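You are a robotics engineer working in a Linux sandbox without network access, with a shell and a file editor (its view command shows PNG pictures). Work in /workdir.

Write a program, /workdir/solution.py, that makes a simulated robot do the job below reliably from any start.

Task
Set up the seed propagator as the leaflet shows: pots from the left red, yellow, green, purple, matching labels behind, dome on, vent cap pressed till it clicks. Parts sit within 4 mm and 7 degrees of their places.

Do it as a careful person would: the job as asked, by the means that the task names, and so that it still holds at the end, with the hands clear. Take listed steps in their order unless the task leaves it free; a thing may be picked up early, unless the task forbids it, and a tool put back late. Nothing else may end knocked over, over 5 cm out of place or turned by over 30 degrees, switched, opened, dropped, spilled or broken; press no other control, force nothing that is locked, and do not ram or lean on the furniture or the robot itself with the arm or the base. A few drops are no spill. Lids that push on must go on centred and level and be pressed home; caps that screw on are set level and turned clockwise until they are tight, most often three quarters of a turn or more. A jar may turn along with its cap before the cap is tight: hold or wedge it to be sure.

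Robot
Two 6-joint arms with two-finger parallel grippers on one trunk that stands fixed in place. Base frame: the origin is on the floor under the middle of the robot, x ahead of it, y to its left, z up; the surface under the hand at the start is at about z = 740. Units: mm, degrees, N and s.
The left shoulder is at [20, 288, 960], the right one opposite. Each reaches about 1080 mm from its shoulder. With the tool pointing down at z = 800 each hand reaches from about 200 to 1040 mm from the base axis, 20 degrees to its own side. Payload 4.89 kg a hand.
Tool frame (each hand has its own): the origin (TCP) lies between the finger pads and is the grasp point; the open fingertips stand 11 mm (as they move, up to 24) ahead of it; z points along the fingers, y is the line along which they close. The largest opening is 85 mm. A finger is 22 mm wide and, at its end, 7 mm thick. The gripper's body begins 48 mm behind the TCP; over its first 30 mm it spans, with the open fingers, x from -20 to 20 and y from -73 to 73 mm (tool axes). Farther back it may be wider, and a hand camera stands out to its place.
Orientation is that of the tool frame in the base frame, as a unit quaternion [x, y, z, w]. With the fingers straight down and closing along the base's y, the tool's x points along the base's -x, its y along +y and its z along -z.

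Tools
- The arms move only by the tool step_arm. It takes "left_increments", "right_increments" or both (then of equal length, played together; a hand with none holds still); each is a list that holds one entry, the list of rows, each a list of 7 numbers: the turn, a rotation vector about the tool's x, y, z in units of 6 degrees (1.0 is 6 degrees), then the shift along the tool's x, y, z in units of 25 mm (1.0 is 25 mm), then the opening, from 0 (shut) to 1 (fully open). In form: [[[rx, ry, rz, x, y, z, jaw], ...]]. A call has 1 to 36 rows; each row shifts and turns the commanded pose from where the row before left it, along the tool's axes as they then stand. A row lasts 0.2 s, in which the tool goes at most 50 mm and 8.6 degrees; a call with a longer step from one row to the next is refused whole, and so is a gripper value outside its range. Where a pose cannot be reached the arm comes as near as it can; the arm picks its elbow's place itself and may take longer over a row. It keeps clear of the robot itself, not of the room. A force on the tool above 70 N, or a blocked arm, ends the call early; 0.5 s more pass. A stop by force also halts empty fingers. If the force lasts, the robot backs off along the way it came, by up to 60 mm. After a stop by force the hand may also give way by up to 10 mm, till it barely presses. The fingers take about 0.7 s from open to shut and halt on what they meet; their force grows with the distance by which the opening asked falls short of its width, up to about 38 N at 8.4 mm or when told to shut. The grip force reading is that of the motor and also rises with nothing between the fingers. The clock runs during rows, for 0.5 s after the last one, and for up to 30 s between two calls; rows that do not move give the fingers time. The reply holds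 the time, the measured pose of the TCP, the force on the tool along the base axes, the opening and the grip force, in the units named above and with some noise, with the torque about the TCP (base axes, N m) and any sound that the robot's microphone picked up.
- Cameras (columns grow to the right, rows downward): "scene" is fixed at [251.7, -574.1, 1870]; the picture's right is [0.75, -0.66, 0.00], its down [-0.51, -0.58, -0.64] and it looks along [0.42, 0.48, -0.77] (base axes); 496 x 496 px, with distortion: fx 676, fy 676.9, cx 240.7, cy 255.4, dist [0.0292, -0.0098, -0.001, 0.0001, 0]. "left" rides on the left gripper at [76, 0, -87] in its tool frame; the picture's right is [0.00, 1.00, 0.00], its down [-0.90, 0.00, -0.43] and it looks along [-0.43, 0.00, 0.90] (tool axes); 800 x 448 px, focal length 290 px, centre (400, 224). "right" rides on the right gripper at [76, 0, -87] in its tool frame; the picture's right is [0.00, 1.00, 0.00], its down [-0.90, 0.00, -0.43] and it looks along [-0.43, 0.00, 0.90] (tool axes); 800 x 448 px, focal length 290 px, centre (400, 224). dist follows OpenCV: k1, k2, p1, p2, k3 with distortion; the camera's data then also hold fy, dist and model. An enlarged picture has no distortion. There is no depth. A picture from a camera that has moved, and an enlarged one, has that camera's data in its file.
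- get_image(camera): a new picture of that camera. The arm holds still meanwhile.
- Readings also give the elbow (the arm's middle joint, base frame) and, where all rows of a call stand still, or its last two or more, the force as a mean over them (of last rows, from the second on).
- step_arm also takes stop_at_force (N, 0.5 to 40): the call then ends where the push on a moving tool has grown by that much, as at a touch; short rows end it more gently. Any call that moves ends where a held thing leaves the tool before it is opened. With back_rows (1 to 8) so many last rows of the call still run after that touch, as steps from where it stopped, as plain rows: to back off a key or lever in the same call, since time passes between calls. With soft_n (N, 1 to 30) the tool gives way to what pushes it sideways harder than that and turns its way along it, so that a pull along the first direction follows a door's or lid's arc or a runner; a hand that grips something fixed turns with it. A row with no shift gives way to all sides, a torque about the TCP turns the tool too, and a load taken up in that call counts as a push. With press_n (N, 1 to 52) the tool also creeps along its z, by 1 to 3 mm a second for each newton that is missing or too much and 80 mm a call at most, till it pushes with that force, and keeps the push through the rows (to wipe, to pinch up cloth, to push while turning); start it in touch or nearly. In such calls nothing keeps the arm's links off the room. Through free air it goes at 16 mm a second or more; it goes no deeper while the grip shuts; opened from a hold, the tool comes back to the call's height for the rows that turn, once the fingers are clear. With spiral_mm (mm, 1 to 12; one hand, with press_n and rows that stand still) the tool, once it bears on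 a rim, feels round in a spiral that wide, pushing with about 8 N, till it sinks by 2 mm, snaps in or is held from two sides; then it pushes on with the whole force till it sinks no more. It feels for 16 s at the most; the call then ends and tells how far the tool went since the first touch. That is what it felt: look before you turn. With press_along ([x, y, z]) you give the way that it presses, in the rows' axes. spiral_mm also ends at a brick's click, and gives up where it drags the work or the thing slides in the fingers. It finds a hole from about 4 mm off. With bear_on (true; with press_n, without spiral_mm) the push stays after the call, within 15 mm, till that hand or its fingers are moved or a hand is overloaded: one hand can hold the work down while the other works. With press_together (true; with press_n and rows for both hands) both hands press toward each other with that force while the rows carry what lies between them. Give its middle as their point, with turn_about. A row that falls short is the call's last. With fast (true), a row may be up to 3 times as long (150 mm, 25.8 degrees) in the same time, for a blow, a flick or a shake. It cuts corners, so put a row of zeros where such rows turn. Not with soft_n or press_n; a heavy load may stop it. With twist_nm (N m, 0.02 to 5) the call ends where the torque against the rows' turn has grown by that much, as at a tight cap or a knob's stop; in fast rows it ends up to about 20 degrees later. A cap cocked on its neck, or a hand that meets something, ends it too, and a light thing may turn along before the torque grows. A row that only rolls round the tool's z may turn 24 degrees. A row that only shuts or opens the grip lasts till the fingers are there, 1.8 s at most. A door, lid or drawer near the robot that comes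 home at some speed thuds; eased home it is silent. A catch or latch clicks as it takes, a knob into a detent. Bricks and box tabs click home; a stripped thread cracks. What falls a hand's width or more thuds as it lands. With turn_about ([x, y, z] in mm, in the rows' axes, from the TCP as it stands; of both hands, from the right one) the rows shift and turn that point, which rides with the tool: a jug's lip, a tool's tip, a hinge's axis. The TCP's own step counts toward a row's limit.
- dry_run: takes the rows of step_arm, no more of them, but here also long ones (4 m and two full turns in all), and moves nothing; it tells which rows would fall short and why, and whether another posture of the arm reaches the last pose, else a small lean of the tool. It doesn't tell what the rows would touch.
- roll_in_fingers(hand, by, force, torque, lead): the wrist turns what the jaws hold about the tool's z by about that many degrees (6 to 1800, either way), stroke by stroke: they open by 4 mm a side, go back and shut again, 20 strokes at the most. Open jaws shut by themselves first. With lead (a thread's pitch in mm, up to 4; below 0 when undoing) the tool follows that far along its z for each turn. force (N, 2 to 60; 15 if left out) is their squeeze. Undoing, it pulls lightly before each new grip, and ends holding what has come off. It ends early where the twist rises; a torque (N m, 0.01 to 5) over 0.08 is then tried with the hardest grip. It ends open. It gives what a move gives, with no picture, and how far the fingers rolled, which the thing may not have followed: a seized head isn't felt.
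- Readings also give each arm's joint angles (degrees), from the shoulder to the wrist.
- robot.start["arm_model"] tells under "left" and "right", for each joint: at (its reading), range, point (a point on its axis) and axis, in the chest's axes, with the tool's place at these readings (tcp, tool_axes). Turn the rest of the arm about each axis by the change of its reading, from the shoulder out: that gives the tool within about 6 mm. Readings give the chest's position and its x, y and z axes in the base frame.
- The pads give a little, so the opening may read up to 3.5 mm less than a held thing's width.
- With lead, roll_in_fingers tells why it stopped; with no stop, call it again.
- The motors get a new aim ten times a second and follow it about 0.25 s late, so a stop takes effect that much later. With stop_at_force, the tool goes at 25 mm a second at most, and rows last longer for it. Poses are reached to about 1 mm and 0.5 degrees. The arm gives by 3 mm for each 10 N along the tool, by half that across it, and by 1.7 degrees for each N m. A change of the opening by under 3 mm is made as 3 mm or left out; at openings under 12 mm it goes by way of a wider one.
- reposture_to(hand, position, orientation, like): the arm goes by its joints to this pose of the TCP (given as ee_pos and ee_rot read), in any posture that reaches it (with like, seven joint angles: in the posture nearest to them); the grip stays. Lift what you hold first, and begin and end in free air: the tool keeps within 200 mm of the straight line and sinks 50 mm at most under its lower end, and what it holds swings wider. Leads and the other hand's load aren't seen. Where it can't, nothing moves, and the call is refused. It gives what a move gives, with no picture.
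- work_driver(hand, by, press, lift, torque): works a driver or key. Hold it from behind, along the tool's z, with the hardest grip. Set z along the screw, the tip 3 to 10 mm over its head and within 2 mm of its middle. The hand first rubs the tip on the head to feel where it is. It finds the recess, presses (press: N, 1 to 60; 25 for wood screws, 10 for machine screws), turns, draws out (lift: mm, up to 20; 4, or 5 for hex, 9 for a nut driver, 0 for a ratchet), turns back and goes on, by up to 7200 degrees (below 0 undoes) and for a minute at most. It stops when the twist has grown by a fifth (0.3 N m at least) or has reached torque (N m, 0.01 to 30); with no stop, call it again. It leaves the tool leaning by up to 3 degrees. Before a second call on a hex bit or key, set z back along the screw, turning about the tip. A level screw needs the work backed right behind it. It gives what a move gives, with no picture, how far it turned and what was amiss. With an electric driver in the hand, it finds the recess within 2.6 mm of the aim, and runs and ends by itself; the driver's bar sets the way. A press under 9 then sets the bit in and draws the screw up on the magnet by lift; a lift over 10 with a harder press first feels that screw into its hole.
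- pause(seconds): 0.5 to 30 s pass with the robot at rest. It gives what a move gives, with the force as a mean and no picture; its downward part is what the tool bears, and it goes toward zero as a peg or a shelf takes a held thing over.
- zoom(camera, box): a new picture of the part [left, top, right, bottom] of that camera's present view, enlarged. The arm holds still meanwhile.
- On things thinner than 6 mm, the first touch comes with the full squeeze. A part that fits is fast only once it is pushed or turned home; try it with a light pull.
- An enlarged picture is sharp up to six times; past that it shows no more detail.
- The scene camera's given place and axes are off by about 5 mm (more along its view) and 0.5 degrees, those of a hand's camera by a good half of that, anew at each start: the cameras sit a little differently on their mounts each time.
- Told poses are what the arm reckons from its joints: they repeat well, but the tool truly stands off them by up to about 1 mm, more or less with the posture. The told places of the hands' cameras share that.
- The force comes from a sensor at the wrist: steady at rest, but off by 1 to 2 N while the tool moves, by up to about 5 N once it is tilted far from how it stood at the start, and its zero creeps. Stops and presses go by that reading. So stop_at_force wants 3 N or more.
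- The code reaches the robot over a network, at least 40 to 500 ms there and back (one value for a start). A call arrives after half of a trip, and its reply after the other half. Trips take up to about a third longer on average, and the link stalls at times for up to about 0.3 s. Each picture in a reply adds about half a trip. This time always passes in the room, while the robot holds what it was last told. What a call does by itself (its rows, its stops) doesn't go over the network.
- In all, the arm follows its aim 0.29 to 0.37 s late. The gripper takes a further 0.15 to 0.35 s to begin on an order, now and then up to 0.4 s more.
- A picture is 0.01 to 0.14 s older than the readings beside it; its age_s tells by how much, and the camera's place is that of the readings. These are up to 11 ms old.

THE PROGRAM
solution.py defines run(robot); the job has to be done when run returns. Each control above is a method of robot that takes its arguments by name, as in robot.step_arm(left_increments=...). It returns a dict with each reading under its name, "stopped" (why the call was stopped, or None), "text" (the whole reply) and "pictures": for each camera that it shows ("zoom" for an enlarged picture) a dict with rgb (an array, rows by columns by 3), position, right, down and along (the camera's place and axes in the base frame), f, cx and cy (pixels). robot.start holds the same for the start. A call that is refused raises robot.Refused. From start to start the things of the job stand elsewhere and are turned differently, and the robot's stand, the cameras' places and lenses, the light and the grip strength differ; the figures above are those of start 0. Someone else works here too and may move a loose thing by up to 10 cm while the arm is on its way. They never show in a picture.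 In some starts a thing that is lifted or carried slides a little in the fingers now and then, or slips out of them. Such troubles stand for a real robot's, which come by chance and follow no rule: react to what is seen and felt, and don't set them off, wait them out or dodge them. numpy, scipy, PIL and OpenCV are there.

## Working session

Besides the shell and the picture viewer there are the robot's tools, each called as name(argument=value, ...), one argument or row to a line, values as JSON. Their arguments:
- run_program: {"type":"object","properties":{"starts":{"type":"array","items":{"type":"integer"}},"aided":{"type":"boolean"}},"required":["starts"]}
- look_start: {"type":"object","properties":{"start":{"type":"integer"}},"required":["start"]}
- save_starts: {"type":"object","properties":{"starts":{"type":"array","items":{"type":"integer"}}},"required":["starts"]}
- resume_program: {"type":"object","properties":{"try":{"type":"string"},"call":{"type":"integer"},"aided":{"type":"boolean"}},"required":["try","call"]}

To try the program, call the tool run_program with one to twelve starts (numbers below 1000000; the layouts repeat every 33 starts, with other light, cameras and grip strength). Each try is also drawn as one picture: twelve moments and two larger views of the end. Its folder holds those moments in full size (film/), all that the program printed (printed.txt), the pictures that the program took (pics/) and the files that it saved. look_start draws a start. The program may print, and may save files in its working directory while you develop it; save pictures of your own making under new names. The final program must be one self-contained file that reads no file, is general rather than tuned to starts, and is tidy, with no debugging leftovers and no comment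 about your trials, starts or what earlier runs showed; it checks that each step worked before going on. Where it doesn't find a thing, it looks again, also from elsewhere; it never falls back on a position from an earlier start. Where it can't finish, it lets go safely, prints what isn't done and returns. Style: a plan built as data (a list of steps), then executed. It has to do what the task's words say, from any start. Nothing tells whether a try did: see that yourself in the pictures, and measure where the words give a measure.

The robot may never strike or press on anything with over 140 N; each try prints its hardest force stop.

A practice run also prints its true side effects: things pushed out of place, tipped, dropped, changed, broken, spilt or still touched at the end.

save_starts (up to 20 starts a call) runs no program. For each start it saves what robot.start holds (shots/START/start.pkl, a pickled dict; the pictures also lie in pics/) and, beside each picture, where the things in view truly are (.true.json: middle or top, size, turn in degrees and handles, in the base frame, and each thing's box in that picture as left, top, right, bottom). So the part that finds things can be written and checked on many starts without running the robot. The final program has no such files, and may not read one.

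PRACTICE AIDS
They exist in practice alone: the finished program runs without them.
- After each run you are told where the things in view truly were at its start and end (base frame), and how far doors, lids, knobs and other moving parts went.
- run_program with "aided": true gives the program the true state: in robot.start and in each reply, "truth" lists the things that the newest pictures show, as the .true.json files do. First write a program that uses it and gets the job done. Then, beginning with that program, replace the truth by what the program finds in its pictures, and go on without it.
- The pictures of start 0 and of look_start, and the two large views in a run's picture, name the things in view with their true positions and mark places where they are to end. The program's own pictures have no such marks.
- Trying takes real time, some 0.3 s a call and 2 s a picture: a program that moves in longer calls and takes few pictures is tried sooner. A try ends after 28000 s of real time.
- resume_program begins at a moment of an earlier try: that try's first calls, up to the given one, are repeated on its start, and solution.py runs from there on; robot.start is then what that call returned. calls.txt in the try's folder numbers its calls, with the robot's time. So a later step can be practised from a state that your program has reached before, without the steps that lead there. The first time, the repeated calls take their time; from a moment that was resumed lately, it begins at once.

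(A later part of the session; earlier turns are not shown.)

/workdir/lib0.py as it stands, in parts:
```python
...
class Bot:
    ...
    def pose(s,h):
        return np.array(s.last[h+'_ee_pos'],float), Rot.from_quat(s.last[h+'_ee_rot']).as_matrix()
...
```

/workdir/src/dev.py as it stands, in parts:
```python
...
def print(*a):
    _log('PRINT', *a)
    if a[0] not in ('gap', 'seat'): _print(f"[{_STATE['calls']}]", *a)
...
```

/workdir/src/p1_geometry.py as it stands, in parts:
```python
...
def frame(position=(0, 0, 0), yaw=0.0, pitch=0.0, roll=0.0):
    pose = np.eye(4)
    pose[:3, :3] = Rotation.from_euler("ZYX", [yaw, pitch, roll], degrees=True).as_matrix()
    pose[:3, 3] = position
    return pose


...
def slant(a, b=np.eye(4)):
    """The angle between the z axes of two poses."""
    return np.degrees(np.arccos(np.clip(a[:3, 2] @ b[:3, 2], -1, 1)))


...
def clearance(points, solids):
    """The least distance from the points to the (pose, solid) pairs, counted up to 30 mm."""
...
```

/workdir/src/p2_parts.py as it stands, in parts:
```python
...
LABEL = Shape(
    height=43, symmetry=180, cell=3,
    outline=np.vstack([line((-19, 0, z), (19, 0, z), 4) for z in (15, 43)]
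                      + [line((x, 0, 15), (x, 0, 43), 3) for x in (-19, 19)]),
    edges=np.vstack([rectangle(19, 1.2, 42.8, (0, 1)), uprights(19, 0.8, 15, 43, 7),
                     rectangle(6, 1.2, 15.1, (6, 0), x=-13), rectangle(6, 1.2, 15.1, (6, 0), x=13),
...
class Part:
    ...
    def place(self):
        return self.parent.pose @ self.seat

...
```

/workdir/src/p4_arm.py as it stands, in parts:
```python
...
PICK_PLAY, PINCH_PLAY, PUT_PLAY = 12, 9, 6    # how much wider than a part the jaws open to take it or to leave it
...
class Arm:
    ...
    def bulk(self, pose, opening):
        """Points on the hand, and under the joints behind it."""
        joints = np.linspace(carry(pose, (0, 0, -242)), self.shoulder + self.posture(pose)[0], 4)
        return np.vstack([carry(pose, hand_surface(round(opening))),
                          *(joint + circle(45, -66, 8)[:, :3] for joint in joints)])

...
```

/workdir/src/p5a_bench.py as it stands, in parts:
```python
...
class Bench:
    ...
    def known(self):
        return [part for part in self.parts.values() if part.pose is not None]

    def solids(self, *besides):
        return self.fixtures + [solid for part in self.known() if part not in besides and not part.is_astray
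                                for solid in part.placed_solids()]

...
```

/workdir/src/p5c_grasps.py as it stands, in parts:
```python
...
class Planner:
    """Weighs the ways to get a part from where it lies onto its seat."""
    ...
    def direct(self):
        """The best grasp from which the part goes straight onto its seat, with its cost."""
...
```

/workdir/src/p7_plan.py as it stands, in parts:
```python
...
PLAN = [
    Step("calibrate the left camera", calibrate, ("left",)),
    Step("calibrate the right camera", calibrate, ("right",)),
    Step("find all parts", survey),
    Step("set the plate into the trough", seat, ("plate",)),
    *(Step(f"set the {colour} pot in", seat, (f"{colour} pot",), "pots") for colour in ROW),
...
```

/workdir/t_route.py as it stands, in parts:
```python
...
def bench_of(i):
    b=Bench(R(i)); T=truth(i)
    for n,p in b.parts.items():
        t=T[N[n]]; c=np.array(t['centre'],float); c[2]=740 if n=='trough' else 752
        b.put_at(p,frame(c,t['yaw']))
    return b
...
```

run_program(
  starts=[219,220,221,222,223,224,225,226,227,228,229,230],
)

```text
start 219: the program ran to its end; ended at 562 s after 269 calls; force stops 0; side effects: none; picture: runs/028_start219/film.png
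truly, at the start (base frame, mm): stoneware trough middle [802.0, 190.0, 766.0], turned -90.0 degrees; pot plate middle [817.0, 426.0, 769.0], turned 0.0 degrees; clear dome middle [816.0, 578.0, 798.0], turned 15.0 degrees; red seedling pot middle [792.0, -113.0, 778.0], turned -90.0 degrees; tomato label middle [857.0, -27.0, 773.0], turned -90.0 degrees; yellow seedling pot middle [687.0, -7.0, 778.0], turned 150.0 degrees; pepper label middle [899.0, -113.0, 773.0], turned -90.0 degrees; green seedling pot middle [792.0, -27.0, 778.0], turned -90.0 degrees; basil label middle [857.0, -113.0, 773.0], turned -90.0 degrees; purple seedling pot middle [705.0, -113.0, 778.0], turned -90.0 degrees; eggplant label middle [899.0, -27.0, 773.0], turned -90.0 degrees; vent cap middle [945.0, -70.0, 760.0], turned -90.0 degrees; seedling board middle [817.0, -70.0, 753.0], turned -90.0 degrees; dome board middle [817.0, 490.0, 746.0], turned -90.0 degrees
truly, at the end (base frame, mm): stoneware trough middle [802.0, 190.0, 766.0], turned -90.0 degrees; pot plate middle [803.0, 191.0, 795.0], turned -90.0 degrees; clear dome middle [802.0, 190.0, 828.0], turned -90.0 degrees; red seedling pot middle [793.0, 302.0, 775.0], turned 70.0 degrees; tomato label middle [834.0, 302.0, 800.0], turned -90.0 degrees; yellow seedling pot middle [793.0, 236.0, 775.0], turned 129.0 degrees; pepper label middle [834.0, 236.0, 800.0], turned -89.0 degrees; green seedling pot middle [793.0, 146.0, 775.0], turned -30.0 degrees; basil label middle [834.0, 145.0, 800.0], turned -89.0 degrees; purple seedling pot middle [793.0, 80.0, 775.0], turned -110.0 degrees; eggplant label middle [834.0, 80.0, 800.0], turned -91.0 degrees; vent cap middle [802.0, 190.0, 876.0], turned -71.0 degrees

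start 220: the program ran to its end; ended at 667 s after 309 calls; force stops 0; side effects: none; picture: runs/028_start220/film.png
truly, at the start (base frame, mm): stoneware trough middle [883.0, 86.0, 766.0], turned 86.0 degrees; pot plate middle [817.0, 326.0, 769.0], turned 0.0 degrees; clear dome middle [817.0, 454.0, 798.0], turned 0.0 degrees; red seedling pot middle [792.0, -213.0, 778.0], turned -90.0 degrees; tomato label middle [857.0, -127.0, 773.0], turned -90.0 degrees; yellow seedling pot middle [704.0, -112.0, 778.0], turned 99.0 degrees; pepper label middle [899.0, -213.0, 773.0], turned -90.0 degrees; green seedling pot middle [792.0, -127.0, 778.0], turned -90.0 degrees; basil label middle [857.0, -213.0, 773.0], turned -90.0 degrees; purple seedling pot middle [705.0, -213.0, 778.0], turned -90.0 degrees; eggplant label middle [899.0, -127.0, 773.0], turned -90.0 degrees; vent cap middle [945.0, -170.0, 760.0], turned -90.0 degrees; dome board middle [817.0, 390.0, 746.0], turned -90.0 degrees; seedling board middle [817.0, -170.0, 753.0], turned -90.0 degrees; yellow t-shirt middle [987.0, -385.0, 746.0], its own corners (two of the hem, then the upper outer ends) [[821.0, -509.0, 742.0], [1153.0, -509.0, 742.0], [1055.0, -406.0, 745.0], [918.0, -401.0, 745.0]], the middle of its top edge [987.0, -485.0, 746.0], 51% lying open
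truly, at the end (base frame, mm): stoneware trough middle [883.0, 86.0, 766.0], turned 86.0 degrees; pot plate middle [884.0, 86.0, 795.0], turned -94.0 degrees; clear dome middle [883.0, 86.0, 828.0], turned -94.0 degrees; red seedling pot middle [883.0, 198.0, 775.0], turned -24.0 degrees; tomato label middle [923.0, 194.0, 800.0], turned -94.0 degrees; yellow seedling pot middle [878.0, 132.0, 775.0], turned 84.0 degrees; pepper label middle [919.0, 129.0, 800.0], turned 86.0 degrees; green seedling pot middle [871.0, 42.0, 775.0], turned -24.0 degrees; basil label middle [912.0, 38.0, 800.0], turned -94.0 degrees; purple seedling pot middle [867.0, -24.0, 775.0], turned -104.0 degrees; eggplant label middle [907.0, -27.0, 800.0], turned -94.0 degrees; vent cap middle [883.0, 86.0, 877.0], turned -74.0 degrees; dome board middle [817.0, 390.0, 746.0], turned -90.0 degrees
Trying to stick the yellow label in: the yellow label had to be laid aside for a new grasp.

start 221: the program ran to its end; ended at 645 s after 279 calls; force stops 0; side effects: none; picture: runs/028_start221/film.png
truly, at the start (base frame, mm): stoneware trough middle [802.0, 90.0, 766.0], turned -90.0 degrees; pot plate middle [759.0, 316.0, 769.0], turned -4.0 degrees; clear dome middle [811.0, 513.0, 798.0], turned -16.0 degrees; red seedling pot middle [790.0, -211.0, 778.0], turned -89.0 degrees; tomato label middle [854.0, -124.0, 773.0], turned -89.0 degrees; yellow seedling pot middle [684.0, -138.0, 778.0], turned -96.0 degrees; pepper label middle [897.0, -209.0, 773.0], turned -89.0 degrees; green seedling pot middle [789.0, -125.0, 778.0], turned -89.0 degrees; basil label middle [855.0, -210.0, 773.0], turned -89.0 degrees; purple seedling pot middle [703.0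, -213.0, 778.0], turned -89.0 degrees; eggplant label middle [896.0, -123.0, 773.0], turned -89.0 degrees; vent cap middle [942.0, -165.0, 760.0], turned -89.0 degrees; seedling board middle [814.0, -168.0, 753.0], turned -89.0 degrees
truly, at the end (base frame, mm): stoneware trough middle [802.0, 90.0, 766.0], turned -90.0 degrees; pot plate middle [803.0, 90.0, 795.0], turned -90.0 degrees; clear dome middle [803.0, 90.0, 828.0], turned -90.0 degrees; red seedling pot middle [793.0, 201.0, 775.0], turned -59.0 degrees; tomato label middle [834.0, 201.0, 800.0], turned -89.0 degrees; yellow seedling pot middle [793.0, 136.0, 775.0], turned -106.0 degrees; pepper label middle [834.0, 135.0, 800.0], turned -88.0 degrees; green seedling pot middle [792.0, 45.0, 775.0], turned -50.0 degrees; basil label middle [834.0, 44.0, 800.0], turned -89.0 degrees; purple seedling pot middle [793.0, -21.0, 775.0], turned -49.0 degrees; eggplant label middle [834.0, -21.0, 800.0], turned -90.0 degrees; vent cap middle [803.0, 90.0, 876.0], turned -69.0 degrees; dome board middle [817.0, 390.0, 746.0], turned -90.0 degrees

start 222: the program ran to its end; ended at 558 s after 267 calls; force stops 0; side effects: none; picture: runs/028_start222/film.png
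truly, at the start (base frame, mm): stoneware trough middle [802.0, 140.0, 766.0], turned -90.0 degrees; pot plate middle [816.0, 372.0, 769.0], turned 1.0 degrees; clear dome middle [830.0, 497.0, 798.0], turned -2.0 degrees; red seedling pot middle [792.0, -163.0, 778.0], turned -90.0 degrees; tomato label middle [857.0, -77.0, 773.0], turned -90.0 degrees; yellow seedling pot middle [705.0, -77.0, 778.0], turned -90.0 degrees; pepper label middle [899.0, -163.0, 773.0], turned -90.0 degrees; green seedling pot middle [789.0, -94.0, 778.0], turned -1.0 degrees; basil label middle [857.0, -163.0, 773.0], turned -90.0 degrees; purple seedling pot middle [705.0, -163.0, 778.0], turned -90.0 degrees; eggplant label middle [899.0, -77.0, 773.0], turned -90.0 degrees; vent cap middle [945.0, -120.0, 760.0], turned -90.0 degrees
truly, at the end (base frame, mm): stoneware trough middle [802.0, 140.0, 766.0], turned -90.0 degrees; pot plate middle [803.0, 140.0, 795.0], turned -90.0 degrees; clear dome middle [801.0, 139.0, 828.0], turned -90.0 degrees; red seedling pot middle [793.0, 250.0, 775.0], turned 80.0 degrees; tomato label middle [833.0, 251.0, 800.0], turned -90.0 degrees; yellow seedling pot middle [792.0, 184.0, 775.0], turned -100.0 degrees; pepper label middle [833.0, 185.0, 800.0], turned -90.0 degrees; green seedling pot middle [793.0, 94.0, 775.0], turned 69.0 degrees; basil label middle [834.0, 94.0, 800.0], turned -89.0 degrees; purple seedling pot middle [793.0, 29.0, 775.0], turned -110.0 degrees; eggplant label middle [834.0, 29.0, 800.0], turned -91.0 degrees; vent cap middle [801.0, 139.0, 876.0], turned -71.0 degrees

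start 223: the program ran to its end; ended at 650 s after 288 calls; force stops 0; side effects: none; picture: runs/028_start223/film.png
truly, at the start (base frame, mm): stoneware trough middle [852.0, 90.0, 766.0], turned -90.0 degrees; pot plate middle [867.0, 326.0, 769.0], turned 0.0 degrees; clear dome middle [867.0, 454.0, 798.0], turned 0.0 degrees; red seedling pot middle [842.0, -213.0, 778.0], turned -90.0 degrees; tomato label middle [907.0, -127.0, 773.0], turned -90.0 degrees; yellow seedling pot middle [755.0, -127.0, 778.0], turned -90.0 degrees; pepper label middle [949.0, -213.0, 773.0], turned -90.0 degrees; green seedling pot middle [842.0, -127.0, 778.0], turned -90.0 degrees; basil label middle [907.0, -213.0, 773.0], turned -90.0 degrees; purple seedling pot middle [770.0, -228.0, 778.0], turned -170.0 degrees; eggplant label middle [949.0, -127.0, 773.0], turned -90.0 degrees; vent cap middle [995.0, -170.0, 760.0], turned -90.0 degrees
truly, at the end (base frame, mm): stoneware trough middle [852.0, 90.0, 766.0], turned -90.0 degrees; pot plate middle [852.0, 90.0, 795.0], turned -90.0 degrees; clear dome middle [852.0, 90.0, 828.0], turned -90.0 degrees; red seedling pot middle [841.0, 200.0, 775.0], turned -20.0 degrees; tomato label middle [883.0, 201.0, 800.0], turned -89.0 degrees; yellow seedling pot middle [841.0, 135.0, 775.0], turned -100.0 degrees; pepper label middle [883.0, 135.0, 800.0], turned -90.0 degrees; green seedling pot middle [843.0, 45.0, 775.0], turned -60.0 degrees; basil label middle [884.0, 45.0, 800.0], turned -88.0 degrees; purple seedling pot middle [843.0, -21.0, 775.0], turned 141.0 degrees; eggplant label middle [884.0, -21.0, 800.0], turned -91.0 degrees; vent cap middle [852.0, 89.0, 877.0], turned -80.0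 degrees; laundry lamp switch middle [640.0, 716.0, 1101.0], turned to 12.0 degrees (shut -12.0, open 12.0)
truly, parts that move: laundry lamp switch turns from -12 (shut) to 12 (open) degrees: 12 at the start, 12 to 12 on the way, 12 at the end

start 224: the program ran to its end; ended at 623 s after 274 calls; force stops 0; side effects: none; picture: runs/028_start224/film.png
truly, at the start (base frame, mm): stoneware trough middle [802.0, 140.0, 766.0], turned -90.0 degrees; pot plate middle [817.0, 376.0, 769.0], turned 0.0 degrees; clear dome middle [831.0, 568.0, 796.0], turned 8.0 degrees; red seedling pot middle [801.0, -162.0, 778.0], turned -6.0 degrees; tomato label middle [857.0, -77.0, 773.0], turned -90.0 degrees; yellow seedling pot middle [705.0, -77.0, 778.0], turned -90.0 degrees; pepper label middle [899.0, -163.0, 773.0], turned -90.0 degrees; green seedling pot middle [792.0, -77.0, 778.0], turned -90.0 degrees; basil label middle [857.0, -163.0, 773.0], turned -90.0 degrees; purple seedling pot middle [679.0, -158.0, 778.0], turned -30.0 degrees; eggplant label middle [899.0, -77.0, 773.0], turned -90.0 degrees; vent cap middle [945.0, -120.0, 760.0], turned -90.0 degrees; dome board middle [817.0, 440.0, 746.0], turned -90.0 degrees
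truly, at the end (base frame, mm): stoneware trough middle [802.0, 140.0, 766.0], turned -90.0 degrees; pot plate middle [803.0, 140.0, 795.0], turned -90.0 degrees; clear dome middle [803.0, 140.0, 828.0], turned -90.0 degrees; red seedling pot middle [793.0, 250.0, 775.0], turned 154.0 degrees; tomato label middle [834.0, 251.0, 800.0], turned -91.0 degrees; yellow seedling pot middle [793.0, 184.0, 775.0], turned -100.0 degrees; pepper label middle [834.0, 185.0, 800.0], turned -91.0 degrees; green seedling pot middle [793.0, 95.0, 775.0], turned -20.0 degrees; basil label middle [834.0, 95.0, 800.0], turned -90.0 degrees; purple seedling pot middle [793.0, 28.0, 775.0], turned -50.0 degrees; eggplant label middle [834.0, 29.0, 800.0], turned -90.0 degrees; vent cap middle [802.0, 140.0, 877.0], turned -70.0 degrees

start 225: the program ran to its end; ended at 600 s after 283 calls; force stops 0; side effects: none; picture: runs/028_start225/film.png
truly, at the start (base frame, mm): stoneware trough middle [802.0, 140.0, 766.0], turned -90.0 degrees; pot plate middle [803.0, 378.0, 769.0], turned 3.0 degrees; clear dome middle [822.0, 567.0, 798.0], turned -153.0 degrees; red seedling pot middle [792.0, -163.0, 778.0], turned -90.0 degrees; tomato label middle [857.0, -77.0, 773.0], turned -90.0 degrees; yellow seedling pot middle [705.0, -77.0, 778.0], turned -90.0 degrees; pepper label middle [899.0, -163.0, 773.0], turned -90.0 degrees; green seedling pot middle [792.0, -77.0, 778.0], turned -90.0 degrees; basil label middle [857.0, -163.0, 773.0], turned -90.0 degrees; purple seedling pot middle [699.0, -181.0, 778.0], turned -20.0 degrees; eggplant label middle [899.0, -77.0, 773.0], turned -90.0 degrees; vent cap middle [945.0, -120.0, 760.0], turned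 -90.0 degrees
truly, at the end (base frame, mm): stoneware trough middle [802.0, 140.0, 766.0], turned -90.0 degrees; pot plate middle [801.0, 139.0, 795.0], turned -90.0 degrees; clear dome middle [801.0, 139.0, 828.0], turned 90.0 degrees; red seedling pot middle [792.0, 250.0, 775.0], turned 70.0 degrees; tomato label middle [832.0, 250.0, 800.0], turned -89.0 degrees; yellow seedling pot middle [791.0, 184.0, 775.0], turned -100.0 degrees; pepper label middle [833.0, 184.0, 800.0], turned -90.0 degrees; green seedling pot middle [791.0, 94.0, 775.0], turned -20.0 degrees; basil label middle [832.0, 94.0, 800.0], turned -90.0 degrees; purple seedling pot middle [792.0, 27.0, 775.0], turned -40.0 degrees; eggplant label middle [832.0, 28.0, 800.0], turned -91.0 degrees; vent cap middle [801.0, 139.0, 876.0], turned -70.0 degrees; laundry lamp switch middle [590.0, 766.0, 1101.0], turned to 12.0 degrees (shut -12.0, open 12.0)
truly, parts that move: laundry lamp switch turns from -12 (shut) to 12 (open) degrees: 12 at the start, 12 to 12 on the way, 12 at the end

start 226: the program ran to its end; ended at 591 s after 275 calls; force stops 0; side effects: none; picture: runs/028_start226/film.png
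truly, at the start (base frame, mm): stoneware trough middle [802.0, 190.0, 766.0], turned -90.0 degrees; pot plate middle [817.0, 426.0, 769.0], turned 0.0 degrees; clear dome middle [834.0, 625.0, 795.0], turned 165.0 degrees; red seedling pot middle [792.0, -113.0, 778.0], turned -90.0 degrees; tomato label middle [857.0, -27.0, 773.0], turned -90.0 degrees; yellow seedling pot middle [705.0, -27.0, 778.0], turned -90.0 degrees; pepper label middle [899.0, -113.0, 773.0], turned -90.0 degrees; green seedling pot middle [784.0, -15.0, 778.0], turned 167.0 degrees; basil label middle [857.0, -113.0, 773.0], turned -90.0 degrees; purple seedling pot middle [705.0, -113.0, 778.0], turned -90.0 degrees; eggplant label middle [899.0, -27.0, 773.0], turned -90.0 degrees; vent cap middle [945.0, -70.0, 760.0], turned -90.0 degrees; dome board middle [817.0, 490.0, 746.0], turned -90.0 degrees; yellow t-shirt middle [987.0, -285.0, 746.0], its own corners (two of the hem, then the upper outer ends) [[821.0, -409.0, 742.0], [1153.0, -409.0, 742.0], [1055.0, -306.0, 745.0], [918.0, -301.0, 745.0]], the middle of its top edge [987.0, -385.0, 746.0], 51% lying open; seedling board middle [817.0, -70.0, 753.0], turned -90.0 degrees
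truly, at the end (base frame, mm): stoneware trough middle [802.0, 190.0, 766.0], turned -90.0 degrees; pot plate middle [803.0, 191.0, 795.0], turned -90.0 degrees; clear dome middle [803.0, 190.0, 828.0], turned 90.0 degrees; red seedling pot middle [792.0, 301.0, 775.0], turned -10.0 degrees; tomato label middle [834.0, 302.0, 800.0], turned -90.0 degrees; yellow seedling pot middle [793.0, 235.0, 775.0], turned -110.0 degrees; pepper label middle [834.0, 235.0, 800.0], turned -88.0 degrees; green seedling pot middle [793.0, 145.0, 775.0], turned -130.0 degrees; basil label middle [834.0, 146.0, 800.0], turned -91.0 degrees; purple seedling pot middle [793.0, 80.0, 775.0], turned -110.0 degrees; eggplant label middle [834.0, 80.0, 800.0], turned -90.0 degrees; vent cap middle [803.0, 190.0, 876.0], turned -70.0 degrees

start 227: the program ran to its end; ended at 601 s after 278 calls; force stops 0; side effects: none; picture: runs/028_start227/film.png
truly, at the start (base frame, mm): stoneware trough middle [802.0, 140.0, 766.0], turned -90.0 degrees; pot plate middle [817.0, 376.0, 769.0], turned 0.0 degrees; clear dome middle [817.0, 504.0, 798.0], turned 0.0 degrees; red seedling pot middle [786.0, -152.0, 778.0], turned 112.0 degrees; tomato label middle [857.0, -77.0, 773.0], turned -90.0 degrees; yellow seedling pot middle [688.0, -76.0, 778.0], turned 82.0 degrees; pepper label middle [899.0, -163.0, 773.0], turned -90.0 degrees; green seedling pot middle [792.0, -77.0, 778.0], turned -90.0 degrees; basil label middle [857.0, -163.0, 773.0], turned -90.0 degrees; purple seedling pot middle [705.0, -163.0, 778.0], turned -90.0 degrees; eggplant label middle [899.0, -77.0, 773.0], turned -90.0 degrees; vent cap middle [945.0, -120.0, 760.0], turned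 -90.0 degrees; seedling board middle [817.0, -120.0, 753.0], turned -90.0 degrees
truly, at the end (base frame, mm): stoneware trough middle [802.0, 140.0, 766.0], turned -90.0 degrees; pot plate middle [803.0, 139.0, 795.0], turned -90.0 degrees; clear dome middle [803.0, 140.0, 828.0], turned -90.0 degrees; red seedling pot middle [793.0, 251.0, 775.0], turned -78.0 degrees; tomato label middle [834.0, 251.0, 800.0], turned -91.0 degrees; yellow seedling pot middle [794.0, 184.0, 775.0], turned 72.0 degrees; pepper label middle [834.0, 184.0, 800.0], turned -90.0 degrees; green seedling pot middle [793.0, 95.0, 775.0], turned -20.0 degrees; basil label middle [834.0, 94.0, 800.0], turned -89.0 degrees; purple seedling pot middle [793.0, 29.0, 775.0], turned -110.0 degrees; eggplant label middle [834.0, 28.0, 800.0], turned -90.0 degrees; vent cap middle [803.0, 140.0, 877.0], turned -69.0 degrees

start 228: the program ran to its end; ended at 553 s after 272 calls; force stops 0; side effects: none; picture: runs/028_start228/film.png
truly, at the start (base frame, mm): stoneware trough middle [852.0, 90.0, 766.0], turned -90.0 degrees; pot plate middle [862.0, 336.0, 769.0], turned -1.0 degrees; clear dome middle [864.0, 464.0, 798.0], turned -1.0 degrees; red seedling pot middle [842.0, -213.0, 778.0], turned -90.0 degrees; tomato label middle [907.0, -127.0, 773.0], turned -90.0 degrees; yellow seedling pot middle [773.0, -108.0, 778.0], turned -100.0 degrees; pepper label middle [949.0, -213.0, 773.0], turned -90.0 degrees; green seedling pot middle [842.0, -127.0, 778.0], turned -90.0 degrees; basil label middle [907.0, -213.0, 773.0], turned -90.0 degrees; purple seedling pot middle [746.0, -213.0, 778.0], turned 107.0 degrees; eggplant label middle [949.0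, -127.0, 773.0], turned -90.0 degrees; vent cap middle [995.0, -170.0, 760.0], turned -90.0 degrees; seedling board middle [867.0, -170.0, 753.0], turned -90.0 degrees; yellow t-shirt middle [1037.0, -385.0, 746.0], its own corners (two of the hem, then the upper outer ends) [[871.0, -509.0, 742.0], [1203.0, -509.0, 742.0], [1105.0, -406.0, 745.0], [968.0, -401.0, 745.0]], the middle of its top edge [1037.0, -485.0, 746.0], 51% lying open
truly, at the end (base frame, mm): stoneware trough middle [852.0, 90.0, 766.0], turned -90.0 degrees; pot plate middle [853.0, 90.0, 795.0], turned -90.0 degrees; clear dome middle [852.0, 90.0, 828.0], turned -90.0 degrees; red seedling pot middle [843.0, 202.0, 775.0], turned -20.0 degrees; tomato label middle [884.0, 201.0, 800.0], turned -91.0 degrees; yellow seedling pot middle [844.0, 135.0, 775.0], turned -110.0 degrees; pepper label middle [884.0, 135.0, 800.0], turned -90.0 degrees; green seedling pot middle [843.0, 45.0, 775.0], turned -60.0 degrees; basil label middle [884.0, 45.0, 800.0], turned -90.0 degrees; purple seedling pot middle [842.0, -21.0, 775.0], turned 47.0 degrees; eggplant label middle [884.0, -21.0, 800.0], turned -90.0 degrees; vent cap middle [852.0, 90.0, 876.0], turned -71.0 degrees

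start 229: the program ran to its end; ended at 598 s after 269 calls; force stops 0; side effects: none; picture: runs/028_start229/film.png
truly, at the start (base frame, mm): stoneware trough middle [802.0, 140.0, 766.0], turned -90.0 degrees; pot plate middle [817.0, 376.0, 769.0], turned 0.0 degrees; clear dome middle [817.0, 504.0, 798.0], turned 0.0 degrees; red seedling pot middle [792.0, -163.0, 778.0], turned -90.0 degrees; tomato label middle [857.0, -77.0, 773.0], turned -90.0 degrees; yellow seedling pot middle [705.0, -77.0, 778.0], turned -90.0 degrees; pepper label middle [899.0, -163.0, 773.0], turned -90.0 degrees; green seedling pot middle [792.0, -77.0, 778.0], turned -90.0 degrees; basil label middle [857.0, -163.0, 773.0], turned -90.0 degrees; purple seedling pot middle [705.0, -163.0, 778.0], turned -90.0 degrees; eggplant label middle [899.0, -77.0, 773.0], turned -90.0 degrees; vent cap middle [945.0, -120.0, 760.0], turned -90.0 degrees; seedling board middle [817.0, -120.0, 753.0], turned -90.0 degrees; dome board middle [817.0, 440.0, 746.0], turned -90.0 degrees
truly, at the end (base frame, mm): stoneware trough middle [802.0, 140.0, 766.0], turned -90.0 degrees; pot plate middle [802.0, 140.0, 795.0], turned -90.0 degrees; clear dome middle [801.0, 140.0, 828.0], turned -90.0 degrees; red seedling pot middle [792.0, 251.0, 775.0], turned -10.0 degrees; tomato label middle [833.0, 251.0, 800.0], turned -88.0 degrees; yellow seedling pot middle [792.0, 185.0, 775.0], turned -100.0 degrees; pepper label middle [833.0, 185.0, 800.0], turned -90.0 degrees; green seedling pot middle [793.0, 95.0, 775.0], turned -20.0 degrees; basil label middle [834.0, 95.0, 800.0], turned -90.0 degrees; purple seedling pot middle [793.0, 29.0, 775.0], turned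 -110.0 degrees; eggplant label middle [834.0, 29.0, 800.0], turned -90.0 degrees; vent cap middle [801.0, 140.0, 876.0], turned -71.0 degrees; laundry lamp switch middle [590.0, 766.0, 1101.0], turned to 12.0 degrees (shut -12.0, open 12.0)
truly, parts that move: laundry lamp switch turns from -12 (shut) to 12 (open) degrees: 12 at the start, 12 to 12 on the way, 12 at the end

start 230: the program ran to its end; ended at 631 s after 291 calls; force stops 0; side effects: none; picture: runs/028_start230/film.png
truly, at the start (base frame, mm): stoneware trough middle [802.0, 140.0, 766.0], turned -90.0 degrees; pot plate middle [817.0, 376.0, 769.0], turned 0.0 degrees; clear dome middle [817.0, 504.0, 798.0], turned 0.0 degrees; red seedling pot middle [792.0, -163.0, 778.0], turned -90.0 degrees; tomato label middle [857.0, -77.0, 773.0], turned -90.0 degrees; yellow seedling pot middle [705.0, -77.0, 778.0], turned -90.0 degrees; pepper label middle [899.0, -163.0, 773.0], turned -90.0 degrees; green seedling pot middle [792.0, -77.0, 778.0], turned -90.0 degrees; basil label middle [857.0, -163.0, 773.0], turned -90.0 degrees; purple seedling pot middle [705.0, -163.0, 778.0], turned -90.0 degrees; eggplant label middle [899.0, -77.0, 773.0], turned -90.0 degrees; vent cap middle [945.0, -120.0, 760.0], turned -90.0 degrees; dome board middle [817.0, 440.0, 746.0], turned -90.0 degrees; seedling board middle [817.0, -120.0, 753.0], turned -90.0 degrees
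truly, at the end (base frame, mm): stoneware trough middle [802.0, 140.0, 766.0], turned -90.0 degrees; pot plate middle [803.0, 140.0, 795.0], turned -90.0 degrees; clear dome middle [802.0, 139.0, 828.0], turned -90.0 degrees; red seedling pot middle [794.0, 251.0, 775.0], turned -10.0 degrees; tomato label middle [834.0, 251.0, 800.0], turned -89.0 degrees; yellow seedling pot middle [793.0, 185.0, 775.0], turned -100.0 degrees; pepper label middle [834.0, 185.0, 800.0], turned -91.0 degrees; green seedling pot middle [794.0, 95.0, 775.0], turned -57.0 degrees; basil label middle [834.0, 95.0, 800.0], turned -91.0 degrees; purple seedling pot middle [794.0, 28.0, 775.0], turned -110.0 degrees; eggplant label middle [834.0, 29.0, 800.0], turned -90.0 degrees; vent cap middle [802.0, 139.0, 876.0], turned -70.0 degrees
```

```bash
cd /workdir && cmp solution.py tmp/final_v1.py && cmp solution.py runs/028_start230/solution.py && echo same; for d in runs/028_*; do [ -s $d/printed.txt ] && echo $d: $(cat $d/printed.txt | tr '\n' ' ' | cut -c1-300); done; ls runs/028_start220/pics | grep png | tr '\n' ' ' | cut -c1-2500; echo; grep -n zoom runs/028_start220/calls.txt | sed -n '45,85p' | awk '{printf "%s(%s) ", $1,$2}'
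```

```text
same
runs/028_start220: Trying to stick the yellow label in: the yellow label had to be laid aside for a new grasp.
000_left.png 000_right.png 000_scene.png 004_zoom.png 007_zoom.png 009_zoom.png 012_zoom.png 014_zoom.png 017_zoom.png 019_zoom.png 022_zoom.png 024_zoom.png 028_zoom.png 031_zoom.png 033_zoom.png 036_zoom.png 038_zoom.png 041_zoom.png 043_zoom.png 046_zoom.png 048_zoom.png 052_zoom.png 055_zoom.png 059_zoom.png 063_zoom.png 065_zoom.png 068_zoom.png 071_zoom.png 077_zoom.png 078_zoom.png 081_zoom.png 082_zoom.png 087_zoom.png 089_zoom.png 093_zoom.png 099_zoom.png 100_zoom.png 102_zoom.png 103_zoom.png 108_zoom.png 111_zoom.png 115_zoom.png 121_zoom.png 122_zoom.png 124_zoom.png 125_zoom.png 130_zoom.png 133_zoom.png 136_zoom.png 142_zoom.png 143_zoom.png 145_zoom.png 146_zoom.png 151_zoom.png 153_zoom.png 157_zoom.png 161_zoom.png 162_zoom.png 164_zoom.png 165_zoom.png 170_zoom.png 173_zoom.png 176_zoom.png 182_zoom.png 183_zoom.png 185_zoom.png 186_zoom.png 191_zoom.png 199_zoom.png 201_zoom.png 203_zoom.png 205_zoom.png 209_zoom.png 212_zoom.png 220_zoom.png 222_zoom.png 224_zoom.png 226_zoom.png 230_zoom.png 233_zoom.png 235_zoom.png 237_zoom.png 240_zoom.png 247_zoom.png 248_zoom.png 250_zoom.png 251_zoom.png 256_zoom.png 259_zoom.png 262_zoom.png 267_zoom.png 268_zoom.png 270_zoom.png 271_zoom.png 276_zoom.png 278_zoom.png 281_zoom.png 286_zoom.png 287_zoom.png 289_zoom.png 291_zoom.png 295_zoom.png 298_zoom.png 300_zoom.png 303_zoom.png 306_zoom.png 311_zoom.png 312_zoom.png 314_zoom.png 315_zoom.png 319_zoom.png 323_zoom.png 326_zoom.png 331_zoom.png 332_zoom.png 334_zoom.png 335_zoom.png 341_zoom.png 344_zoom.png 349_zoom.png 

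109:109(253.0) 112:112(256.9) 117:117(266.8) 118:118(267.3) 120:120(270.2) 121:121(270.8) 125:125(280.6) 127:127(289.8) 130:130(293.5) 134:134(301.4) 135:135(301.9) 137:137(304.8) 138:138(305.3) 142:142(315.3) 145:145(320.7) 148:148(325.0) 153:153(335.7) 154:154(336.2) 156:156(338.9) 157:157(339.4) 161:161(347.6) 168:168(368.1) 170:170(370.7) 172:172(373.1) 174:174(385.9) 177:177(392.7) 180:180(397.4) 187:187(418.2) 189:189(420.7) 191:191(423.1) 193:193(434.6) 196:196(438.8) 199:199(443.4) 201:201(450.9) 203:203(455.9) 206:206(461.1) 212:212(477.5) 213:213(478.0) 215:215(481.2) 216:216(481.8) 220:220(490.1) 
```

View /workdir/runs/028_start220/film.png

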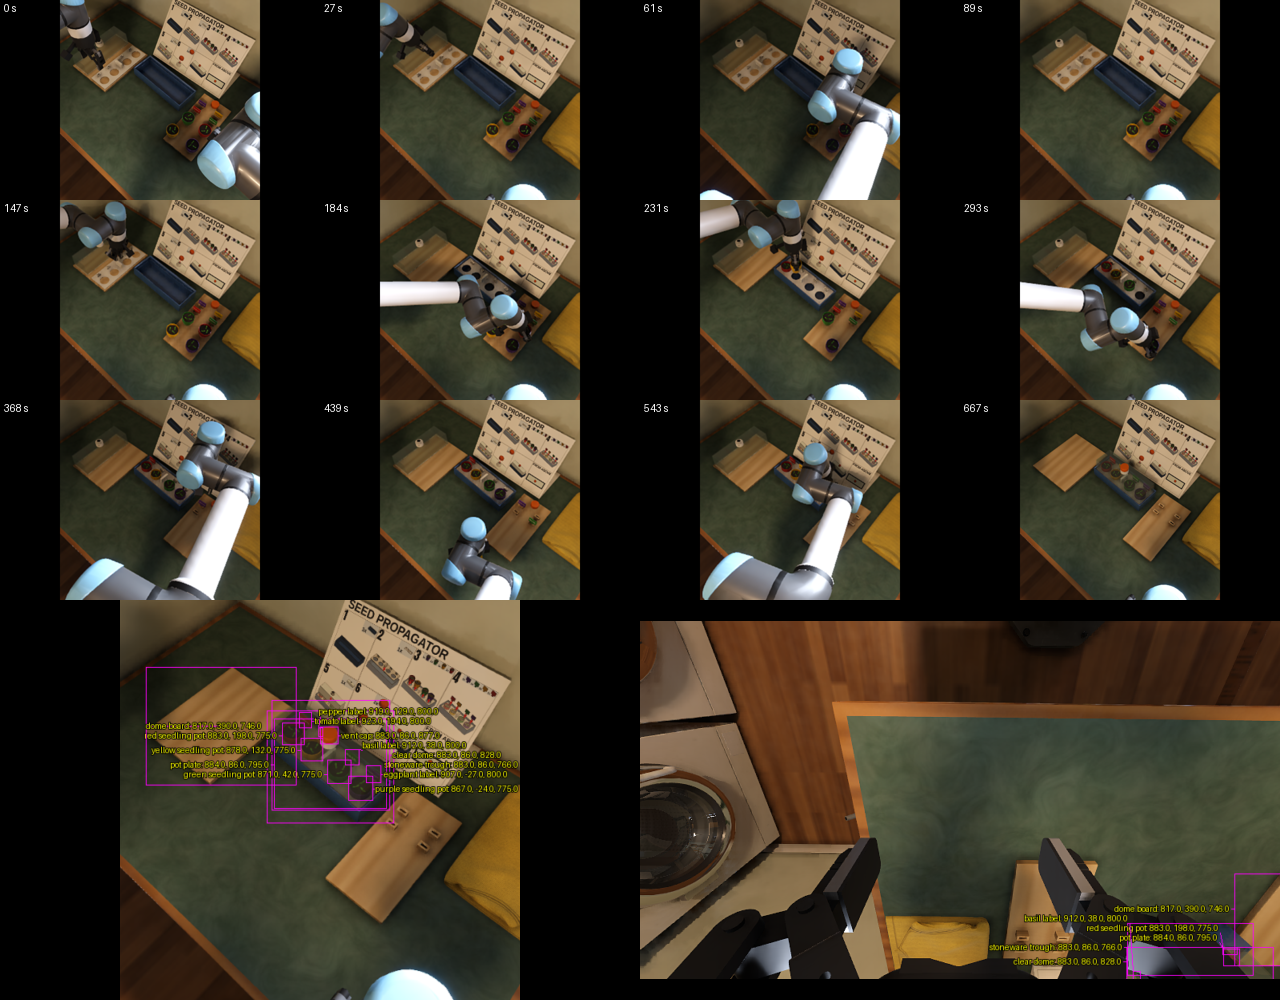

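```bash
cd /workdir && python3 - <<'E'
import cv2,numpy as np
ns=(191,199,201,203,205,209,212,220,222,224,230,233,240,247,251,256)
a=[]
for n in ns:
    im=cv2.resize(cv2.imread(f'runs/028_start220/pics/{n:03d}_zoom.png'),(400,224)); cv2.putText(im,str(n),(5,20),0,0.7,(255,255,255),2); a.append(im)
cv2.imwrite('tmp/m.png',np.vstack([np.hstack(a[i:i+4]) for i in range(0,16,4)]))
E
grep "route yellow label\|yellow label.*slant\|PRINT Try" runs/024_start121/log.txt | cut -c1-150 | head -8; grep -h "route .* label" runs/02[234]_*/log.txt | grep -v "turn 0" | cut -c1-150 | head -20
```

```text
[184] route yellow label 31 [-0. -9. 45.] right w 38 slant 40 rel 40 yaw 1 turn 0 0s
[187] route yellow label 31 [-0. -9. 45.] right w 38 slant 40 rel 40 yaw 0 turn 0 0s
```

View /workdir/tmp/m.png

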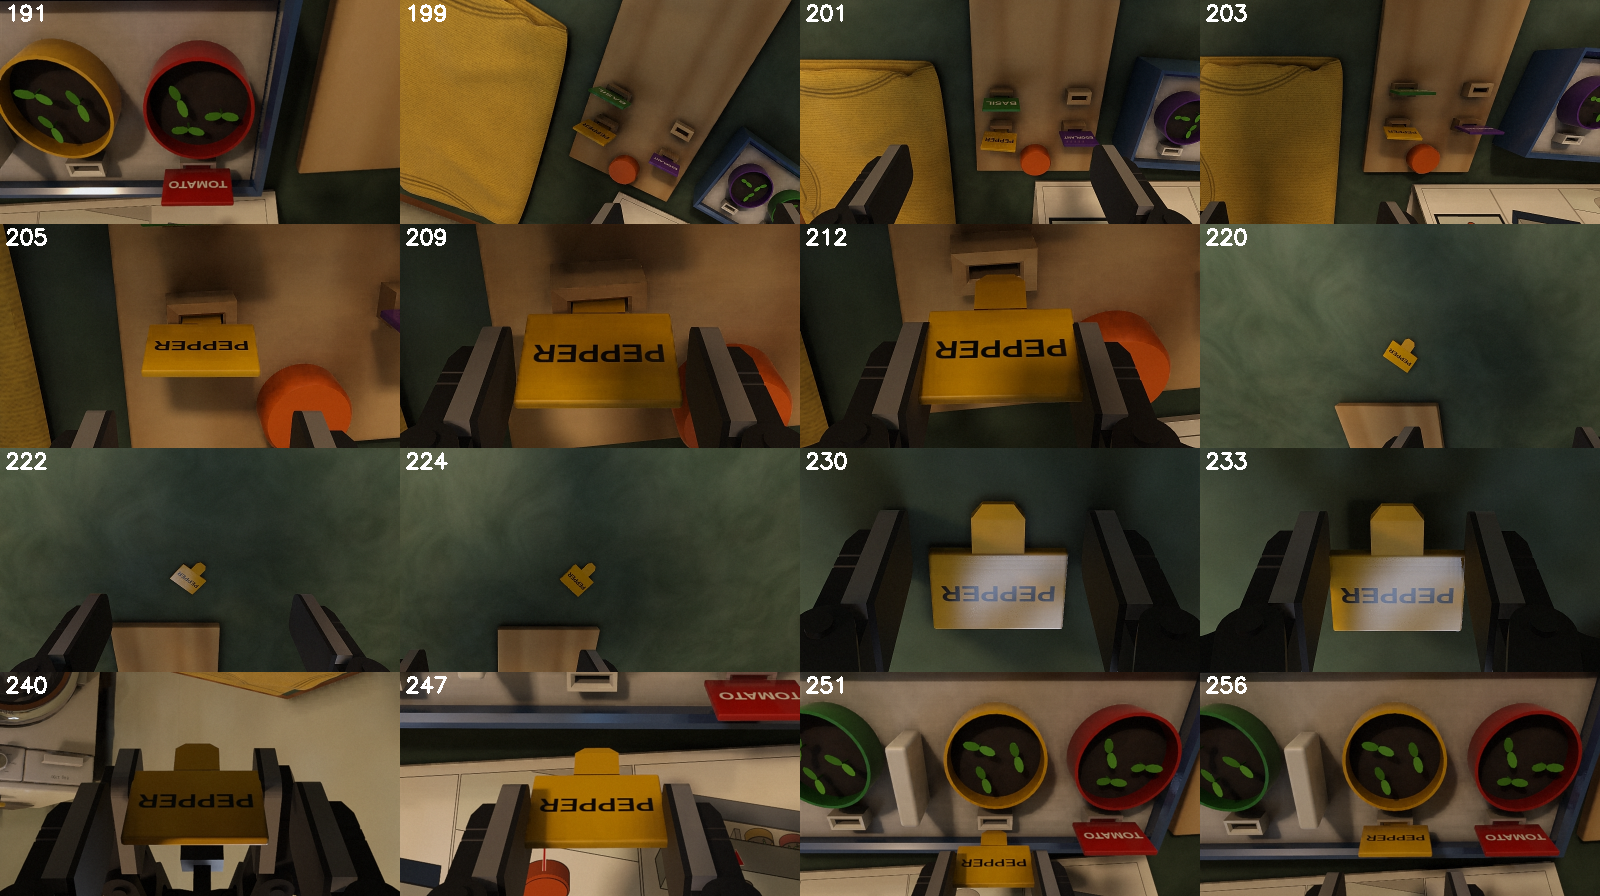

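save_starts(
  starts=[220],
)

```text
shots/220: start.pkl, pics/000_scene.true.json, pics/000_right.true.json, pics/000_left.true.json
```

```bash
cd /workdir && cat t_route.py | head -50; sed -n '158,170p' runs/028_start220/calls.txt | tr '\n' ';'; echo; grep -h "route " runs/02[234]_*/log.txt | awk '{for(i=1;i<=NF;i++) if($i=="rel") print $(i+1)}' | sort -n | uniq -c | tr '\n' ';'
```

```text
from harness import *
import json
N={"trough": "stoneware trough", "plate": "pot plate", "dome": "clear dome", "cap": "vent cap",
   "red label": "tomato label", "yellow label": "pepper label", "green label": "basil label", "purple label": "eggplant label",**{f"{c} pot": f"{c} seedling pot" for c in ROW}}
def truth(i):
    T={}
    for f in glob.glob(f'/workdir/shots/{i%33}/pics/*.true.json'):
        for t in json.load(open(f))['things']: T[t['name']]=t
    return T
class R:
    Refused=KeyError
    def __init__(s,i): s.start=pickle.load(open(f'/workdir/shots/{i}/start.pkl','rb'))
def bench_of(i):
    b=Bench(R(i)); T=truth(i)
    for n,p in b.parts.items():
        t=T[N[n]]; c=np.array(t['centre'],float); c[2]=740 if n=='trough' else 752
        b.put_at(p,frame(c,t['yaw']))
    return b
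if __name__=='__main__':
  for i in map(int,sys.argv[1:]):
    try: b=bench_of(i)
    except KeyError as e: print(i,'no truth',e); continue
    out=[]; t0=time.time()
    b.fixtures=[(p.pose,p.shape.stand) for p in b.known() if p.shape.stand is not None]
    for step in PLAN:
        if step.action is not seat: continue
        p=b.parts[step.arguments[0]]
        try:
            r=choose_grasp(b,p); t=p.pose@r.tool; t2=p.place@frame(yaw=r.turn)@r.tool; s=b.solids(p)
            rooms=[clearance(r.arm.bulk(q,p.shape.grip.width+k),s) for q,k in ((t,PICK_PLAY),(t2,PUT_PLAY))]
            out.append(f"{r.arm.side[0].upper()}{180-slant(t):.0f}"+('!' if p.shape is LABEL and r.turn else '')+(f"({min(rooms):.0f})" if min(rooms)<4 else ''))
        except Trouble: out.append('FAIL')
        p.pose=p.place; p.is_seated=True
    print(i,b.trough.pose[:2,3],' '.join(out),f"{time.time()-t0:.0f}s",flush=True)
158 343.8 s step_arm;159 345.1 s step_arm;160 347.5 s step_arm;161 347.6 s zoom;162 352.9 s step_arm;163 357.2 s step_arm;164 360.5 s step_arm;165 363.2 s step_arm;166 365.6 s step_arm;167 368.0 s step_arm;168 368.1 s zoom;169 370.6 s step_arm;170 370.7 s zoom;
    223 0;     30 5;     52 10;     41 15;     47 20;     21 25;     23 30;      6 35;     13 40;
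```

```bash
cd /workdir && cat > t_far.py <<'E'
from t_route import *
import t_route, harness
def setup(i,dx=0,dy=0,dyaw=0):
    b=bench_of(i); b.trough.pose=frame((dx,dy,0))@b.trough.pose@frame(yaw=dyaw)
    b.fixtures=[(p.pose,p.shape.stand) for p in b.known() if p.shape.stand is not None]
    return b
def routes(b):
    out=[]
    for step in PLAN:
        if step.action is not seat: continue
        p=b.parts[step.arguments[0]]
        c,r=Planner(b,p).direct()
        if r is None or c>200: out.append('NONE')
        else:
            t=p.pose@r.tool; t2=p.place@frame(yaw=r.turn)@r.tool; s=b.solids(p)
            rooms=[clearance(r.arm.bulk(q,p.shape.grip.width+k),s) for q,k in ((t,PICK_PLAY),(t2,PUT_PLAY))]
            out.append(f"{r.arm.side[0].upper()}{180-slant(t):.0f}"+('!' if p.shape is LABEL and r.turn else '')+(f"({min(rooms):.0f})" if min(rooms)<4 else ''))
        p.pose=p.place; p.is_seated=True
    return ' '.join(out)
if __name__=='__main__':
  for leans in (harness.LEANS,(0,5,10,15,20,25,30,35,40,45,50,-10,-20)):
    harness.LEANS=leans; print(leans)
    for d in ((0,0),(3,0),(10,0),(20,10),(0,50),(0,-50)):
        b=setup(220,*d); print(d,b.trough.pose[:2,3],routes(b),flush=True)
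  print([a.shoulder for a in b.arms.values()])
E
python3 t_far.py; python3 t_route.py $(seq 0 32) 2>&1 | cut -c1-110
```

```text
(0, 5, 10, 15, 20, 25, 30, 35, 40, -10, -20)
(0, 0) [883.  86.] L10 L25 L5 L10 R15(3) L20 R40 R30 R20 L15 R30
(3, 0) [886.  86.] L10 L25 L5 L15 R15(3) L20 NONE R30 R25 L15 R30
(10, 0) [893.  86.] L10 L25 L10 L15 R15(3) L20 NONE R35 R25 L15 R30
(20, 10) [903.  96.] L15 L25 L10 L20 L25 L20 NONE R40 R30 L15 R35
(0, 50) [883. 136.] L5 L25 L0 L5 L15(3) L20 NONE R40 R30 L10 R35
(0, -50) [883.  36.] L15 L25 L10 R15 R0(3) L20(-2) R40 R25 R15(-2) L20 R25
(0, 5, 10, 15, 20, 25, 30, 35, 40, 45, 50, -10, -20)
(0, 0) [883.  86.] L10 L25 L5 L10 R15(3) L20 R40 R30 R20 L15 R30
(3, 0) [886.  86.] L10 L25 L5 L15 R15(3) L20 R45 R30 R25 L15 R30
(10, 0) [893.  86.] L10 L25 L10 L15 R15(3) L20 R45 R35 R25 L15 R30
(20, 10) [903.  96.] L15 L25 L10 L20 L25 L20 NONE R40 R30 L15 R35
(0, 50) [883. 136.] L5 L25 L0 L5 L15(3) L20 NONE R40 R30 L10 R35
(0, -50) [883.  36.] L15 L25 L10 R15 R0(3) L20(-2) R40 R25 R15(-2) L20 R25
[array([ 60. , 419.9, 959.9]), array([  60. , -420.1,  959.9])]
0 [886.  82.] L10 L25 L5 L15 L25 L20 R35 R30 R25 L15 R30 13s
1 [802.  90.] L0 R25 L0 R5 R0(3) L20 R30 R15 R5 L0 R15 11s
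2 [802. 240.] L0 L0(3) L0 L0 L0(3) L0 L20 L10 L10 L0 L25 14s
3 [802. 140.] L0 L10(3) L0 L0 L0(3) L15 R40 R20 R10 L0 R20 12s
4 [802. 140.] L0 L10(3) L0 L0 L0(3) L15 L40 R20 R10 L0 R20 12s
5 [802. 240.] L0 L0(3) L0 L0 L0(3) L0 L20 L10 L10 L0 L25 14s
6 [802. 140.] L0 L10(3) L0 L0 L0(3) L15 L40 R20 R10 L0 R20 12s
7 [852.  40.] L5 R30 L5 R10 R0(3) R35 R30 R20 R10 L10 R20 9s
8 [802. 140.] L0 L10(3) L0 L0 L0(3) L10 L40 R20 R10 L0 R20 11s
9 [802. 140.] L0 L10(3) L0 L0 L0(3) L15 L40 R20 R10 L0 R20 11s
10 [852.  40.] L5 R30 L5 R10 R0(3) R35 R30 R20 R10 L10 R20 9s
11 [802. 140.] L0 L10(3) L0 L0 L0(3) L10 L35 R20 R10 L0 R20 11s
12 [802. 140.] L0 L10(3) L0 L0 L0(3) L15 L40 R20 R10 L0 R20 11s
13 [802.  40.] L0 R25 L0 R0 R0(3) R30 R20 R10 R0 L0 R5 8s
14 [802. 140.] L0 L10(3) L0 L0 L0(3) L15 R40 R20 R10 L0 R20 11s
15 [802. 240.] L0 L0(3) L0 L0 L0(3) L0 L20 L10 L10 L0 L25 14s
16 [802. 190.] L0 L0(3) L0 L0 L0(3) L5 L30 L20 L15 L0 R30 13s
17 [802. 140.] L0 L10(3) L0 L0 L0(3) L15 R40 R20 R10 L0 R20 11s
18 [802. 140.] L0 L10(3) L0 L0 L0(3) L15 L40 R20 R10 L0 R20 11s
19 [802. 140.] L0 L10(3) L0 L0 L0(3) L15 L40 R20 R10 L0 R20 11s
20 [802. 190.] L0 L5(3) L0 L0 L0(3) L5 L30 L20 L15 L0 R30 12s
21 [802. 190.] L0 L5(3) L0 L0 L0(3) L5 L30 L20 L15 L0 R30 12s
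22 [883.  86.] L10 L25 L5 L10 R15(3) L20 R40 R30 R20 L15 R30 11s
23 [802.  90.] L0 R25 L0 R5 R0(3) L20 R30 R15 R5 L0 R15 10s
24 [802. 140.] L0 L10(3) L0 L0 L0(3) L15 L40 R20 R10 L0 R20 11s
25 [852.  90.] L5 L30 L0 R15 R0(3) L35 R40 R25 R15 L5 R25 10s
26 [802. 140.] L0 L15 L0 L0 L0(3) L15 L40 R20 R10 L0 R20 11s
27 [802. 140.] L0 L10(3) L0 L0 L0(3) L15 L40 R20 R10 L0 R20 11s
28 [802. 190.] L0 L5(3) L0 L0 L0(3) L5 L30 L20 L15 L0 R30 12s
29 [802. 140.] L0 L10(3) L0 L0 L0(3) L15 L40 R20 R10 L0 R20 11s
30 [852.  90.] L5 L30 L0 R15 R0(3) L35 R40 R25 R15 L5 R25 10s
31 [802. 140.] L0 L10(3) L0 L0 L0(3) L15 L40 R20 R10 L0 R20 11s
32 [802. 140.] L0 L10(3) L0 L0 L0(3) L15 L40 R20 R10 L0 R20 11s
```

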